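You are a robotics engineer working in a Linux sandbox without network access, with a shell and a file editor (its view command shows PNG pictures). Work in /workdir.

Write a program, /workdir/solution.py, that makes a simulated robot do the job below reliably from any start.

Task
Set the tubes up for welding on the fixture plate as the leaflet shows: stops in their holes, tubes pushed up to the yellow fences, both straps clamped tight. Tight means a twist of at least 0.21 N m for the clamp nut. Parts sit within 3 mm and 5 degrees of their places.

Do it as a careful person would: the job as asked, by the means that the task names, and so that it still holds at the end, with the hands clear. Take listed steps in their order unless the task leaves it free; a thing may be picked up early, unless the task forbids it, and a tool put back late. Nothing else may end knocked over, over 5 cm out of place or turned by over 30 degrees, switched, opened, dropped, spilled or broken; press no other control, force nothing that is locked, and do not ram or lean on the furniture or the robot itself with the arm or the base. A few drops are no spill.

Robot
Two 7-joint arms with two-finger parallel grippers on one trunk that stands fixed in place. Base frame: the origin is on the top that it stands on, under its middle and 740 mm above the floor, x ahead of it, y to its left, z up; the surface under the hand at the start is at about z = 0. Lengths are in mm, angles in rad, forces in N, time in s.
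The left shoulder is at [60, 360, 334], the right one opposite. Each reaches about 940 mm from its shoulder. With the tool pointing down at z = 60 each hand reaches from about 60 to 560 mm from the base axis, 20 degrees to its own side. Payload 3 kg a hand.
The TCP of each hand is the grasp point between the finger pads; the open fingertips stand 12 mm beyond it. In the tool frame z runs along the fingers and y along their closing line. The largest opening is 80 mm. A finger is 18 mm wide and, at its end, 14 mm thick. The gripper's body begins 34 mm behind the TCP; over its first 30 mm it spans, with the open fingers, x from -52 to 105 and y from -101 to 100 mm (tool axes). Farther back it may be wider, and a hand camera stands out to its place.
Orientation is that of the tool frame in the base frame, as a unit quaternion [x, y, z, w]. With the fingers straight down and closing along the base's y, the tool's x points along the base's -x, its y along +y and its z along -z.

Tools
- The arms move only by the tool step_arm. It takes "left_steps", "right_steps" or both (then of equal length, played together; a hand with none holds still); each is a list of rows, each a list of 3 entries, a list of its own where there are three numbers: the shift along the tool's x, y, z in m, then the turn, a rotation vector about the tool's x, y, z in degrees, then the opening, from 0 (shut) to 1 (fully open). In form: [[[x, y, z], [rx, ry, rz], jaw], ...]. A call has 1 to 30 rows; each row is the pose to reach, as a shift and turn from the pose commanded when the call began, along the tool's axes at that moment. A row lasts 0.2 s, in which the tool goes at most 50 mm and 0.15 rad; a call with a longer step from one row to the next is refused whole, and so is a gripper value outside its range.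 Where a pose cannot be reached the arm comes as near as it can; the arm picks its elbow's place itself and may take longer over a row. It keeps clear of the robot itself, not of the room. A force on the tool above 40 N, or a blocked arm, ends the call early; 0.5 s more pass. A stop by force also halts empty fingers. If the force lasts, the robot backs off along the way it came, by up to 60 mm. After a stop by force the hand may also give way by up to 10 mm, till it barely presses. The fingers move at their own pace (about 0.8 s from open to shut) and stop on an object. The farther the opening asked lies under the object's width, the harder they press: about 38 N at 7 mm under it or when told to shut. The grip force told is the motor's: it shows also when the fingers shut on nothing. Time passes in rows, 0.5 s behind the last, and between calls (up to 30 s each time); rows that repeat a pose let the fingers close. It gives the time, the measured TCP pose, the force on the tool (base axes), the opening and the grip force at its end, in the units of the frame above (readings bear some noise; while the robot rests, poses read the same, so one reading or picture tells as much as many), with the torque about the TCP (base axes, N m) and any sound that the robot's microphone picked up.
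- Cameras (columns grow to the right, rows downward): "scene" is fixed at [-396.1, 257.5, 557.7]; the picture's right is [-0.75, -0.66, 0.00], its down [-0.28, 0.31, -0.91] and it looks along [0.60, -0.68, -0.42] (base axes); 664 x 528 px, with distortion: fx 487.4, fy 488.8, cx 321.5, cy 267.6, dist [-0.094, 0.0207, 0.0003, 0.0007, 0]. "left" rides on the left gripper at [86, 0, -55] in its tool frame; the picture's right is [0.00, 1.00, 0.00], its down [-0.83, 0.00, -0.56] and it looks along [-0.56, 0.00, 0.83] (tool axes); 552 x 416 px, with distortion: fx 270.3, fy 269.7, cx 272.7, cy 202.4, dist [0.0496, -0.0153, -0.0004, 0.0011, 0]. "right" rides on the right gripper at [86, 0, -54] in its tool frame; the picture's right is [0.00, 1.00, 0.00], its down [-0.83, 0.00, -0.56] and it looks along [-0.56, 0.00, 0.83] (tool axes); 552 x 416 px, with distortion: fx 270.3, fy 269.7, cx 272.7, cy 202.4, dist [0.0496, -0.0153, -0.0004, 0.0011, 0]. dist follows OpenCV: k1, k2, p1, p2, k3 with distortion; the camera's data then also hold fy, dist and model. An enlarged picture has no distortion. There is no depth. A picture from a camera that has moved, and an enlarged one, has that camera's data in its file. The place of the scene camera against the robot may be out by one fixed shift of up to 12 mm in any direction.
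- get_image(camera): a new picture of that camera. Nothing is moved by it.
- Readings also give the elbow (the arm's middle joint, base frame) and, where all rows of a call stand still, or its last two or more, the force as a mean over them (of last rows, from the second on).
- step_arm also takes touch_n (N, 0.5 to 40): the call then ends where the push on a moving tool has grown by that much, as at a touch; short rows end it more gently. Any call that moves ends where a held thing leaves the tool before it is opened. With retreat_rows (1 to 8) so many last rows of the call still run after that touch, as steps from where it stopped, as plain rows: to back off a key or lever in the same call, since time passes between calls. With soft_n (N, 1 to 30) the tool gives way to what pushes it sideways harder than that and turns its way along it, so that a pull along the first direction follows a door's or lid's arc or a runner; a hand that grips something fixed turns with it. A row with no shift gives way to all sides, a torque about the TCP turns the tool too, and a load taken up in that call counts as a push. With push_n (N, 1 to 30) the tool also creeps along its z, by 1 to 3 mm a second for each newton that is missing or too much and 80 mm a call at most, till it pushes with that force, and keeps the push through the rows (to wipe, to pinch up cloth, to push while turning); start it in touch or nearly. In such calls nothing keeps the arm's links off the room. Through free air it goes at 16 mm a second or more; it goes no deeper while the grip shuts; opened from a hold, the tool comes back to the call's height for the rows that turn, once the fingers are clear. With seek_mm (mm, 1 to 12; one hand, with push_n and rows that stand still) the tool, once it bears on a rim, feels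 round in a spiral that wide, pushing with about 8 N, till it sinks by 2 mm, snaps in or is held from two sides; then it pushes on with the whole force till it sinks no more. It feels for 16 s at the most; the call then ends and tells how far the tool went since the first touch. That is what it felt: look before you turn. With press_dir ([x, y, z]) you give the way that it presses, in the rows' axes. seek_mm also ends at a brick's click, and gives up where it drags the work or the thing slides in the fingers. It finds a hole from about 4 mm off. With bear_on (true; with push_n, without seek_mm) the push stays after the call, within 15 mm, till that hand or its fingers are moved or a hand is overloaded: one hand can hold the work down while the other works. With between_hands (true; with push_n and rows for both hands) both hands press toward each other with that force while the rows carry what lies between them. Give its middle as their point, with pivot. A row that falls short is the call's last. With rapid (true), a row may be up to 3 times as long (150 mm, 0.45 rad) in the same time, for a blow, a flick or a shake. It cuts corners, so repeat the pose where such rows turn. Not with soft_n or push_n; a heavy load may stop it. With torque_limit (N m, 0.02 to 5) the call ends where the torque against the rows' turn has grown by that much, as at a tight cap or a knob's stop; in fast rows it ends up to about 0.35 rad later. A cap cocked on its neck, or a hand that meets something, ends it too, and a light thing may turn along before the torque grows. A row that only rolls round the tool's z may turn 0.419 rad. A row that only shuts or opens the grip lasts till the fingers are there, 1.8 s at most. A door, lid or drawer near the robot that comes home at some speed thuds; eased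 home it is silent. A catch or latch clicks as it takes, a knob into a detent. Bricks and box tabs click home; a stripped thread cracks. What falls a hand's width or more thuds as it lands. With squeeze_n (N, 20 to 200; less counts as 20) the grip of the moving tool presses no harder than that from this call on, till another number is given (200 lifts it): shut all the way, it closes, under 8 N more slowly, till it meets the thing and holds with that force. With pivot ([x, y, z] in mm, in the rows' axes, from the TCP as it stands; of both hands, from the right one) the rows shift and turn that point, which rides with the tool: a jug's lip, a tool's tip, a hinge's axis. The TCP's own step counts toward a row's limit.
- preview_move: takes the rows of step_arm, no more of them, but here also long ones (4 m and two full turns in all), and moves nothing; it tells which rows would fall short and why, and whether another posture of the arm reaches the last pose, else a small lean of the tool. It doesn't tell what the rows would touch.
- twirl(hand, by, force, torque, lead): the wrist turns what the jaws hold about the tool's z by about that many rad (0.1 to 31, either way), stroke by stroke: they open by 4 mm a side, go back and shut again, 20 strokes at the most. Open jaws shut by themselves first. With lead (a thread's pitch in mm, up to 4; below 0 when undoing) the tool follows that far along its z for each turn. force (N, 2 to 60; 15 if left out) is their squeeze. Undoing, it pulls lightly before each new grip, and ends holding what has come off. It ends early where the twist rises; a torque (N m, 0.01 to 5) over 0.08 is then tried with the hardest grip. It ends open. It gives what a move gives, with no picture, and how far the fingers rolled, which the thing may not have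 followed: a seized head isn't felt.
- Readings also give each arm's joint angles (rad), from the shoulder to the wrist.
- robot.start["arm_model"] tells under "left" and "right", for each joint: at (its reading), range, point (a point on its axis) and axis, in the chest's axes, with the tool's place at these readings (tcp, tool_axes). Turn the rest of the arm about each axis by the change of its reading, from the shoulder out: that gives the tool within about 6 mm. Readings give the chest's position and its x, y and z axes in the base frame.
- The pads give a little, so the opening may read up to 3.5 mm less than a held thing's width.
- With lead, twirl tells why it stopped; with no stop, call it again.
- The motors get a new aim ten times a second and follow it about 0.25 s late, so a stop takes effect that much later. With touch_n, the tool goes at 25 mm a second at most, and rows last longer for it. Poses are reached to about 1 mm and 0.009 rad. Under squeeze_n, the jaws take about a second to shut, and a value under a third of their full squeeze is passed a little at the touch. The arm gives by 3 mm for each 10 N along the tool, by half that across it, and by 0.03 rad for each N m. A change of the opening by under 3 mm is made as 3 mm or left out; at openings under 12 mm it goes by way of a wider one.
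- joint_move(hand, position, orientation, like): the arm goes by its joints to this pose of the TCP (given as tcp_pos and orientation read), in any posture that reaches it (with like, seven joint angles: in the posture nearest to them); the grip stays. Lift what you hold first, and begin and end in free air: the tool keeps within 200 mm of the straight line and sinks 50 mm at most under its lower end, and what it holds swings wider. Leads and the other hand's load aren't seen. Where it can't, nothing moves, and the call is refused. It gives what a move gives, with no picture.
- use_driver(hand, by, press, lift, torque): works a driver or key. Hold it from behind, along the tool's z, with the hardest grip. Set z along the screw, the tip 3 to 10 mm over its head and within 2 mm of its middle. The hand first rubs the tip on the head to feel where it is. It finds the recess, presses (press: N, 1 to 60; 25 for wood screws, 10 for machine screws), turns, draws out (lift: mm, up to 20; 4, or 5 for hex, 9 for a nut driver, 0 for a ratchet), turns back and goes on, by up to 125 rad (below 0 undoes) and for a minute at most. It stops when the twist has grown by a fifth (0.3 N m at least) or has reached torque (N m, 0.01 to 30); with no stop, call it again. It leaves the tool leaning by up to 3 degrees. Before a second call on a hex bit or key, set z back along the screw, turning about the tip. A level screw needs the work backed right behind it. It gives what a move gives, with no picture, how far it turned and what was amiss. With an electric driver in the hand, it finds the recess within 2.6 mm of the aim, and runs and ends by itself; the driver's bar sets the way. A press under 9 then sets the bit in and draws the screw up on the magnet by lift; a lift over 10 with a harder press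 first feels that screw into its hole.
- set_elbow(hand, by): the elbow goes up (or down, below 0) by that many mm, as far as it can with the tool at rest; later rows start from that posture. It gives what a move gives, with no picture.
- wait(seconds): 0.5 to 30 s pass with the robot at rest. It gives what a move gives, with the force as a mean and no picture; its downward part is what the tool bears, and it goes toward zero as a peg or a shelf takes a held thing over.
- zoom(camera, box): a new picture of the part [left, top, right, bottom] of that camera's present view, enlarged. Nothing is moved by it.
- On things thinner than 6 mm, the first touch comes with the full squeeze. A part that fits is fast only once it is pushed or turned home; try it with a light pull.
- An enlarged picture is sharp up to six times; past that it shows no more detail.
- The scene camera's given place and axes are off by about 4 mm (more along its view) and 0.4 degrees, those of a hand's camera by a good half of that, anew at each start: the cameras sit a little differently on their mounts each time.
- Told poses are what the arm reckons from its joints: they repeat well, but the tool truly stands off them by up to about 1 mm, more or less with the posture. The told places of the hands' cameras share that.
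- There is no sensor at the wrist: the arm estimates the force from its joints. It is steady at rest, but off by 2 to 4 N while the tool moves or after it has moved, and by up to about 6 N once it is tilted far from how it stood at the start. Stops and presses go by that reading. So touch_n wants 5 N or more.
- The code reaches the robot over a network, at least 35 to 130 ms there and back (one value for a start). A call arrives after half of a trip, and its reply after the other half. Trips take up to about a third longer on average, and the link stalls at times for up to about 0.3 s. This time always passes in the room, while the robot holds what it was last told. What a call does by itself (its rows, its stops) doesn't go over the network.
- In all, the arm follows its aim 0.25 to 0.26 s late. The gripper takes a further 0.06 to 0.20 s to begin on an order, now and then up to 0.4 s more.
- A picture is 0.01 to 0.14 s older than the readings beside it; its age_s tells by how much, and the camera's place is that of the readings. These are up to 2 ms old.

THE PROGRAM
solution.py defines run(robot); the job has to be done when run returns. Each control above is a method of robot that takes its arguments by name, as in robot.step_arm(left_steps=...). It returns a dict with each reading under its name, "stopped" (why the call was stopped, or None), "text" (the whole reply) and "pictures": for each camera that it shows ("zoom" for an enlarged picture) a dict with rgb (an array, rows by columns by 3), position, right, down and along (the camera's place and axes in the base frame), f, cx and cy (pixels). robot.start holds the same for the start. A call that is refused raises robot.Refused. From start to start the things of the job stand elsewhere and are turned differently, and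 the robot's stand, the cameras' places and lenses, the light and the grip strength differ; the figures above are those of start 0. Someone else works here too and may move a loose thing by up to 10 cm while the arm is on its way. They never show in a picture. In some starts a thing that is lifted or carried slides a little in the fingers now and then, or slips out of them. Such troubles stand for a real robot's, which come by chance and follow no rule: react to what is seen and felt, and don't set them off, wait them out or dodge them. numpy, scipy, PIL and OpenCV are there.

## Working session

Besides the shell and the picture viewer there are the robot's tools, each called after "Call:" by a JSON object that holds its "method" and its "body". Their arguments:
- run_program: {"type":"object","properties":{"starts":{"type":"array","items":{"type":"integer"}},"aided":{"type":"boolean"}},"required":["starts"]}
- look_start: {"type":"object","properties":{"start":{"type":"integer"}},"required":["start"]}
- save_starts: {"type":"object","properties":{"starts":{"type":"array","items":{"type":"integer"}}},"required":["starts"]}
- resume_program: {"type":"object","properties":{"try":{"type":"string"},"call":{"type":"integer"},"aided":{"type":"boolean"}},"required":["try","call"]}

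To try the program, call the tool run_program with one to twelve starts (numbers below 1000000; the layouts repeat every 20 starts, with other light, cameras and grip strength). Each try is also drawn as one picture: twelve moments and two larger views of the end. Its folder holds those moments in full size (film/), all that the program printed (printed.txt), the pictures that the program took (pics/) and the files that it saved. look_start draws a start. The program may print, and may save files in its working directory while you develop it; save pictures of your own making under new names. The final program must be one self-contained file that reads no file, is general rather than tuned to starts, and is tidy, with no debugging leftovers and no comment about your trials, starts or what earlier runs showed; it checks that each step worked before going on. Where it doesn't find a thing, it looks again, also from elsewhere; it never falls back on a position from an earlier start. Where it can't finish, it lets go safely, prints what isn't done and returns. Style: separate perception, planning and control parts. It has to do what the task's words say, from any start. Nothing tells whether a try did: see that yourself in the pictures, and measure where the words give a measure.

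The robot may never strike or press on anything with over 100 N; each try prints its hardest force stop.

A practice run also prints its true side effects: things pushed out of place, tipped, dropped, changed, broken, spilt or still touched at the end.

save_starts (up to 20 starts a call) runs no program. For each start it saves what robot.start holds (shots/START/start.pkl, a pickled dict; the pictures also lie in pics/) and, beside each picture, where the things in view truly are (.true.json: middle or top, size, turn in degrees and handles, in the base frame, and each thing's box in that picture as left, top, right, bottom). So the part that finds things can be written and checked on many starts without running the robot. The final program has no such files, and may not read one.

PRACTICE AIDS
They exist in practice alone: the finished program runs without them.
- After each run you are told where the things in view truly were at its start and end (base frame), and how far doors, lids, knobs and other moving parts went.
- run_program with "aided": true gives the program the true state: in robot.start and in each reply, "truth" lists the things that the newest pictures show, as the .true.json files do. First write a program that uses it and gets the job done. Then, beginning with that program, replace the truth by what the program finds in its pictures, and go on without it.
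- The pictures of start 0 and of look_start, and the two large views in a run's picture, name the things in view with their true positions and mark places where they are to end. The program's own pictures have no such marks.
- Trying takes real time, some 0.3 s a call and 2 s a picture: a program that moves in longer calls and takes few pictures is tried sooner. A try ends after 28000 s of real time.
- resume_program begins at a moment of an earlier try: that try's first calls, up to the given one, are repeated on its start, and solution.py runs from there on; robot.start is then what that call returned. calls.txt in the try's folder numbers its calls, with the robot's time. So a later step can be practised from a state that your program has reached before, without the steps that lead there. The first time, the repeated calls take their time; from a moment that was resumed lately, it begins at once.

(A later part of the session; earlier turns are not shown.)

```bash
cd /workdir && ls && wc -l src/*.py && cat build.sh
```

```text
__pycache__
build.sh
core.py
data
data2
exp
kin1.py
lib0.py
mont.py
pics
runs
shots
solution.py
src
start0
tools
v
    14 src/00_head.py
   136 src/10_geometry.py
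   233 src/20_things.py
   160 src/25_arm_model.py
   344 src/30_views.py
   477 src/35_survey.py
   218 src/45_paths.py
   565 src/50_handling.py
   101 src/60_control.py
   236 src/62_hand.py
   183 src/70_lookout.py
   410 src/80_job.py
  3077 total
#!/bin/bash
# usage: build.sh [extra files appended]
cd /workdir; cat src/*.py "$@" > solution.py; cat src/*.py > core.py; python3 -m py_compile solution.py
```

```bash
cd /workdir && cat src/00_head.py src/80_job.py
```

```text
"""Sets an end panel up for tack welding on the fixture plate, as the leaflet shows.

Parts: geometry, perception, planning, control and the job itself.
Lengths are in mm, angles in rad and forces in N unless a name says otherwise.
"""
import itertools
from dataclasses import dataclass, field, replace
from functools import lru_cache

import cv2
import numpy as np
from scipy.optimize import least_squares
from scipy.sparse.csgraph import dijkstra
from scipy.spatial.transform import Rotation


# ======================================================================================
# The job: the leaflet's steps
# ======================================================================================

ATTEMPTS = 7             # at one step
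SETBACKS = 40            # in all
ERRANDS = 8              # to get at one part
OVERSHOOT = 1.2          # of a push against a fence

# How far above its place a part may first touch, and from how high it may be let go.
FIRST_TOUCH = {LONG_TUBE: 9, STRAP: 26, NUT: 7}
LAST_DROP = {STOP: SEATED, LONG_TUBE: 8, SHORT_TUBE: 7, STRAP: 5, NUT: SEATED}

STEPS = ([("put_in", STOP, seat) for seat in STOP_SEATS]
         + [("put_in", LONG_TUBE, FAR_TUBE_SEAT), ("push_home", LONG_TUBE, FAR_TUBE_SEAT),
            ("put_in", LONG_TUBE, NEAR_TUBE_SEAT), ("push_back", LONG_TUBE, NEAR_TUBE_SEAT)]
         + [("put_in", SHORT_TUBE, seat) for seat in SHORT_TUBE_SEATS]
         + [("look_over", LONG_TUBE, NEAR_TUBE_SEAT),
            ("push_home", SHORT_TUBE, SHORT_TUBE_SEATS[0]),
            ("push_home", LONG_TUBE, NEAR_TUBE_SEAT), ("check", LONG_TUBE, NEAR_TUBE_SEAT)]
         + [("put_in", STRAP, seat) for seat in STRAP_SEATS] + [("check", STRAP, STRAP_SEATS[-1])]
         + [(action, NUT, seat) for seat in NUT_SEATS for action in ("put_in", "tighten")]
         + [("check", NUT, NUT_SEATS[-1])])


def drop_points(seat):
    """Where a part may be let go for a seat, as shifts along the plate's axes with costs."""
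    if seat is FAR_TUBE_SEAT:
        return [((-21, -9, 0), 0.0)]
    if seat is NEAR_TUBE_SEAT:
        return [((x, -y, 0), y / 50) for x in (20, 28) for y in (9, 50, 80, 110)]
    if seat is SHORT_TUBE_SEATS[0]:
        return [((-0.6, -0.8, z), z / 2) for z in (5.5, 9.5)]
    if seat in SHORT_TUBE_SEATS:
        return [((-0.6, 0, 0), 0.0)]
    if seat in NUT_SEATS:
        return [((0, 0, THREAD_RUN), 0.0)]
    return [((0, 0, 0), 0.0)]


class Job:
    def __init__(self, robot):
        self.robot = robot
        self.hand = Hand(robot)
        self.scene = Scene()
        self.planner = Planner(self.scene)
        self.lookout = Lookout(self.hand, self.planner)

    # ---- moving one part ----

    def go_to(self, station):
        try:
            self.hand.travel(station, self.scene.solids())
        except Misfit:
            self.planner.failed.append(station.tool)
            raise

    def check_way(self, way, station, part=None):
        """Makes sure that a way which has been shifted is still free and in reach."""
        room = hand_clearance(between(way, 7), station.opening, self.scene.solids(part)).min()
        if room < 0.3:
            raise Misfit("there is less room for the hand than it seemed")
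        if not self.hand.reaches(*way):
            self.planner.failed.append(way[-1])
            raise Misfit("the arm cannot follow the way")

    def hover_over(self, part, station):
        """Goes to a station and looks again; returns its way, fitted to the part."""
        self.go_to(station)
        planned = part.pose
        try:
            self.lookout.remeasure(part)
        except Trouble:
            self.planner.failed.append(station.tool)
            raise
        motion = part.pose @ planned.inverse()
        if part.kind.is_round and part.is_upright and planned.R[2, 2] > 0.9:
            motion = Pose(part.pose.p - planned.p)
        if np.trace(motion.R) < 2.9:
            raise Misfit(f"{part} lies otherwise than it seemed")
        way = station.moved(motion)
        self.check_way(way, station, part)
        return way

    def pick(self, transfer):
        part = transfer.part
        way = self.hover_over(part, transfer.pick)
        if self.hand.descend(way) > SEATED:
            self.planner.failed.append(way[-1])
            raise Trouble(f"the fingers met something beside {part}")
        off = self.hand.pose.twist_to(way[-1]) * (1, 0, 1, 0, 1, 0)
        self.hand.grasp(part.kind, Pose().nudged(off) @ transfer.grip.tool.inverse())
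        self.scene.parts.remove(part)
        self.hand.withdraw()

    def carry(self, targets, station=None, exactly=True):
        """Brings the held part over one of the targets; returns the way down and the station."""
        hand, scene = self.hand, self.scene
        for _ in range(3):
            station = station or self.planner.placing(hand.held, hand.held.pose.inverse(), targets)
            if station is None:
                break
            try:
                self.go_to(station)
                shift = plate_shift(self.lookout.measure_held(exactly), scene)
                way = station.moved(station.label.shifted(shift)
                                    @ hand.held.pose.inverse() @ station.tool.inverse())
                self.check_way(way, station)
                return way, station
            except Misfit:
                station = None
        return None

    def lower(self, way):
        """Sets the held part down, and tells whether it is deep enough to be let go."""
        hand, kind = self.hand, self.hand.held.kind
        if kind is STOP:
            hand.peck(way, PIN_LENGTH)
        elif kind is SHORT_TUBE:
            hand.tuck_in(way, *tucking(way[-1], hand.held, self.scene.plate))
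        elif hand.descend(way, FIRST_TOUCH[kind]) > LAST_DROP[kind] and kind.bore:
            hand.feel_for_stud()
        hand.check_hold()
        if hand.is_blocked:
            self.planner.failed.append(way[-1])
        return hand.pose.p[2] - way[-1].p[2] <= LAST_DROP[kind]

    def let_go(self, station, rest):
        """Opens the fingers; the part drops to the level of the given pose."""
        kind, pose = self.hand.held.kind, self.hand.release(station.opening)
        level = Rotation.align_vectors([rest.R[:, 2]], [pose.R[:, 2]])[0].as_matrix()
        self.scene.parts.append(Part(kind, Pose((*pose.p[:2], rest.p[2]), level @ pose.R)))
        return self.scene.parts[-1]

    def set_aside(self, station=None):
        """Lays the held part on the bare bench."""
        carried = station and self.carry([], station, exactly=False)
        carried = carried or first(self.carry(places, exactly=False)
                                   for places in self.planner.resting_places(self.hand.held))
        if not carried:
            raise Trouble(f"the {self.hand.held.kind.name} cannot be set down in this grip")
        way, station = carried
        self.hand.descend(way)
        self.let_go(station, station.label)
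        self.hand.withdraw()

    def drag(self, stroke):
        hand, part = self.hand, stroke.part
        way = self.hover_over(part, stroke.station)
        hand.descend(way[:3])
        hand.bear_down(16)
        hand.bear_down(16, way[3])
        hand.way_out = way[4:]
        hand.withdraw()
        part.pose = part.pose.shifted(way[3].p - way[2].p)
        self.lookout.remeasure(part)

    def shove(self, stroke, firmly=True):
        """Pushes a part against something firm, or else creeps up to the stroke's very end."""
        hand, way = self.hand, stroke.station.way
        self.go_to(stroke.station)
        self.check_way(way, stroke.station, stroke.part)
        if hand.descend(way[:3]) > SEATED:
            self.planner.failed.append(way[2])
            raise Trouble(f"the fingers met something beside {stroke.part}")
        heading = unit(way[3].p - way[2].p)
        hand.way_out = way[4:]
        hand.move(way[3].shifted((OVERSHOOT if firmly else -OVERSHOOT) * heading),
                  step=4, rest=1, touch_n=FIRM_TOUCH)
        if not firmly:
            hand.creep(way[3], heading, 2 * HOLE_PITCH if stroke.station.opening else 0)
        hand.move(hand.commanded.shifted(-3 * heading), step=3)
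        hand.withdraw()
        stroke.part.pose = stroke.target

    def rake(self, raking):
        hand, station = self.hand, raking.stroke.station
        self.pick(raking.rake)
        self.go_to(station)
        self.lookout.measure_held(exactly=True)
        start = station.way[2]
        shift = (start @ RAKE_GRIP.tool.inverse())(RAKE_TIP) - (start @ hand.held.pose)(RAKE_TIP)
        way = [pose.shifted(shift) for pose in station.way]
        self.check_way(way, station, raking.part)
        if hand.descend(way[:3]) < 8:
            hand.way_out = way[4:]
            hand.move(way[3], step=3, rest=2, touch_n=FIRM_TOUCH)
        else:
            self.planner.failed.append(way[2])
        hand.withdraw()
        raking.part.pose = raking.stroke.target
        self.set_aside(raking.rake.place)
        self.lookout.survey()

    def run_errand(self, errand):
        if errand.part.seat:
            self.scene.unseat(errand.part)
        if isinstance(errand, Transfer):
            self.pick(errand)
            self.set_aside(errand.place)
        elif isinstance(errand, Raking):
            self.rake(errand)
        elif errand.is_drag:
            self.drag(errand)
        else:
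            self.shove(errand)

    def fetch(self, kind, targets):
        """Picks a part up in a grip that suits the targets, after making room if need be."""
        for _ in range(ERRANDS):
            if kind in (STRAP, NUT) and self.open_steps()[0][1] is not kind:
                raise Misfit("what had to make way goes back first")
            parts = self.scene.loose(kind)
            parts = list(filter(self.scene.is_on_plate, parts)) or parts
            if not parts:
                raise Trouble(f"no loose {kind.name} is to be seen")
            transfer = self.planner.transfer(parts, targets)
            if transfer:
                self.pick(transfer)
                return transfer.place
            errand = first(map(self.planner.freeing, parts))
            if errand is None:
                break
            self.run_errand(errand)
        raise Trouble(f"no {kind.name} can be gripped")

    # ---- the steps ----

    def put_in(self, kind, seat):
        """Brings a part to its seat, or next to it if it is to be pushed or screwed home."""
        plate = self.scene.plate
        self.make_way(kind, seat)
        targets = [(plate @ seat.shifted(shift), cost) for shift, cost in drop_points(seat)]
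        station = self.fetch(kind, targets)
        for _ in range(3 if kind is SHORT_TUBE else 2):
            carried = self.carry(targets, station)
            if not carried:
                raise Trouble(f"the {kind.name} cannot be put in with this grip")
            way, station = carried
            if self.lower(way):
                break
            station = None
        else:
            raise Trouble(f"the {kind.name} does not go down into its place")
        rest = plate @ seat
        if kind is NUT:
            rest = rest.shifted((THREAD_RUN - self.hand.start_thread(self.scene.furniture)) * UP)
        part = self.let_go(station, rest)
        part.seat = seat
        if kind.is_round:
            part.pose = rest

    def make_way(self, kind, seat):
        """Takes stray parts off the plate, and tubes away from a stop's hole."""
        scene = self.scene
        for tube in filter(None, map(scene.seated, SHORT_TUBE_SEATS)):
            is_beside = np.linalg.norm(tube.seat.p - seat.p) < 30
            if kind is STOP and is_beside and tube in scene.movable():
                scene.unseat(tube)
        for _ in range(ERRANDS):
            errand = first(self.planner.freeing(part, 2 if kind is STRAP else 0)
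                           for part in scene.loose()
                           if part.kind is not kind and scene.is_on_plate(part))
            if errand is None:
                break
            self.run_errand(errand)
        if seat in STOP_SEATS[:2] and scene.seated(NEAR_TUBE_SEAT):
            self.push_home(LONG_TUBE, NEAR_TUBE_SEAT)

    def push_home(self, kind, seat):
        """Pushes a tube up to the left fence and across to its place, till it is seen there."""
        part, place = self.scene.seated(seat), self.scene.plate @ seat
        for tolerance in (1.1, 1.1, 1.5, 1.9, 2.1, 2.3, 2.6):
            self.lookout.inspect(part)
            along, across, _ = part.pose.R.T @ (place.p - part.pose.p)
            askew = abs(np.sin(part.pose.yaw - place.yaw)) * kind.half[0]
            if kind is LONG_TUBE and abs(along) > tolerance + 0.3:
                stroke = self.planner.shoving(part, 0, along)
            elif abs(across) + askew / 2 > tolerance:
                shift = (across + np.copysign(LAG, across)) * part.pose.R[:, 1]
                stroke = self.planner.shoving(part, 1, across) or self.planner.drawing(part, shift)
            else:
                return
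            if stroke:
                (self.drag if stroke.is_drag else self.shove)(stroke)
        raise Trouble(f"{part} does not go home")

    def push_back(self, _, seat):
        """Brings the near tube close to its stops, so that the short ones fit in.

        A push against the stops would lift them out of their holes.
        """
        scene, tube = self.scene, self.scene.seated(seat)
        if all(map(scene.seated, SHORT_TUBE_SEATS)):
            return
        for tolerance in (0.5, 0.5, 0.5, 0.6, 0.6, 0.7, 0.8, 0.9, 1.0):
            self.lookout.inspect(tube)
            along = tube.pose.inverse()(scene.plate(seat.p))[0]
            if abs(along) > 14:
                stroke = self.planner.shoving(tube, 0, along - 7 * np.sign(along))
            elif scene.gaps_at_stops(tube).max() > tolerance:
                stroke = self.planner.backing(tube)
            else:
                return self.look_over()
            if stroke:
                self.shove(stroke, firmly=False)
        raise Trouble(f"{tube} does not go back to its stops")

    def tighten(self, _, seat):
        """Runs a nut down on its strap, draws it tight and proves it."""
        hand, nut = self.hand, self.scene.seated(seat)
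        station = self.planner.turning(nut)
        if station is None:
            raise Trouble(f"there is no room to turn {nut}")
        self.planner.failed.append(station.tool)
        self.go_to(station)
        way = station.moved(Pose(plate_shift(hand.look(), self.scene)))
        self.check_way(way, station, nut)
        height = hand.feel_nut(way)
        hand.set_opening(station.opening)
        if hand.descend([*way[:-1], way[-1].shifted(max(height, 0) * UP)]) > SEATED:
            raise Trouble(f"the fingers met something beside {nut}")
        winder = Winder(hand, way[-1].p, height, self.scene.furniture)
        try:
            winder.run_down()
        finally:
            nut.pose = (self.scene.plate @ seat).shifted(winder.centre - winder.seat)
        winder.draw_tight()
        winder.prove()
        self.go_to(station)
        if hand.feel_nut(way) > SEATED:
            raise Misfit(f"{nut} is not down on its strap")

    def look_over(self, *_):
        self.lookout.check_fixture()

    def check(self, *_):
        """Measures all parts on the fixture, and opens the steps again for those that are off."""
        scene = self.scene
        self.look_over()
        for part in scene.parts:
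            if part.seat is not None and not part.kind.is_round:
                along, across, turn = scene.off_seat(part, part.seat)
                if np.hypot(along, across) > 2.6 or turn > np.radians(4):
                    can_be_lifted = part.kind is STRAP and not any(map(scene.seated, NUT_SEATS))
                    (scene.unseat if can_be_lifted else scene.reopen)(part)
                    raise Misfit(f"{part} is {np.hypot(along, across):.1f} mm and "
                                 f"{np.degrees(turn):.1f} degrees off")

    def open_steps(self):
        return [(action, kind, seat) for action, kind, seat in STEPS
                if not self.scene.seated(seat)
                or action not in {"put_in", *self.scene.seated(seat).done}]

    def free_hand(self):
        self.hand.withdraw()
        if self.hand.held:
            self.set_aside()

    def recover(self, attempt):
        """After trouble: empties the hand and looks round."""
        for _ in range(3):
            try:
                self.free_hand()
                return self.lookout.survey(attempt)
            except Trouble as trouble:
                print(f"Once more: {trouble}.")
        raise Trouble("the hand cannot get free")

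    def work(self):
        """Takes the first open step, till none is left."""
        rest_left_arm(self.robot)
        self.lookout.first_survey()
        setbacks = []
        while self.open_steps():
            action, kind, seat = step = self.open_steps()[0]
            if setbacks.count(step) >= ATTEMPTS or len(setbacks) >= SETBACKS:
                raise Trouble(f"the attempts with the {kind.name} have run out")
            try:
                getattr(self, action)(kind, seat)
                self.hand.withdraw()
                self.scene.seated(seat).done.add(action)
            except Misfit as misfit:
                print(f"Planning anew: {misfit}.")
                setbacks.append(step)
                if self.hand.held:
                    self.recover(len(setbacks))
            except Trouble as trouble:
                print(f"Looking again: {trouble}.")
                setbacks.append(step)
                self.recover(len(setbacks))

    def run(self):
        try:
            self.work()
            print("The tubes are set up and both straps are clamped.")
        except Trouble as trouble:
            print(f"The job is not finished: {trouble}.")
            print("Not done: " + ", ".join(f"{action.replace('_', ' ')} ({kind.name})"
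                                           for action, kind, _ in self.open_steps()) + ".")
            try:
                self.free_hand()
            except Trouble as further:
                print(f"The hand stays as it is: {further}.")


def run(robot):
    Job(robot).run()
```

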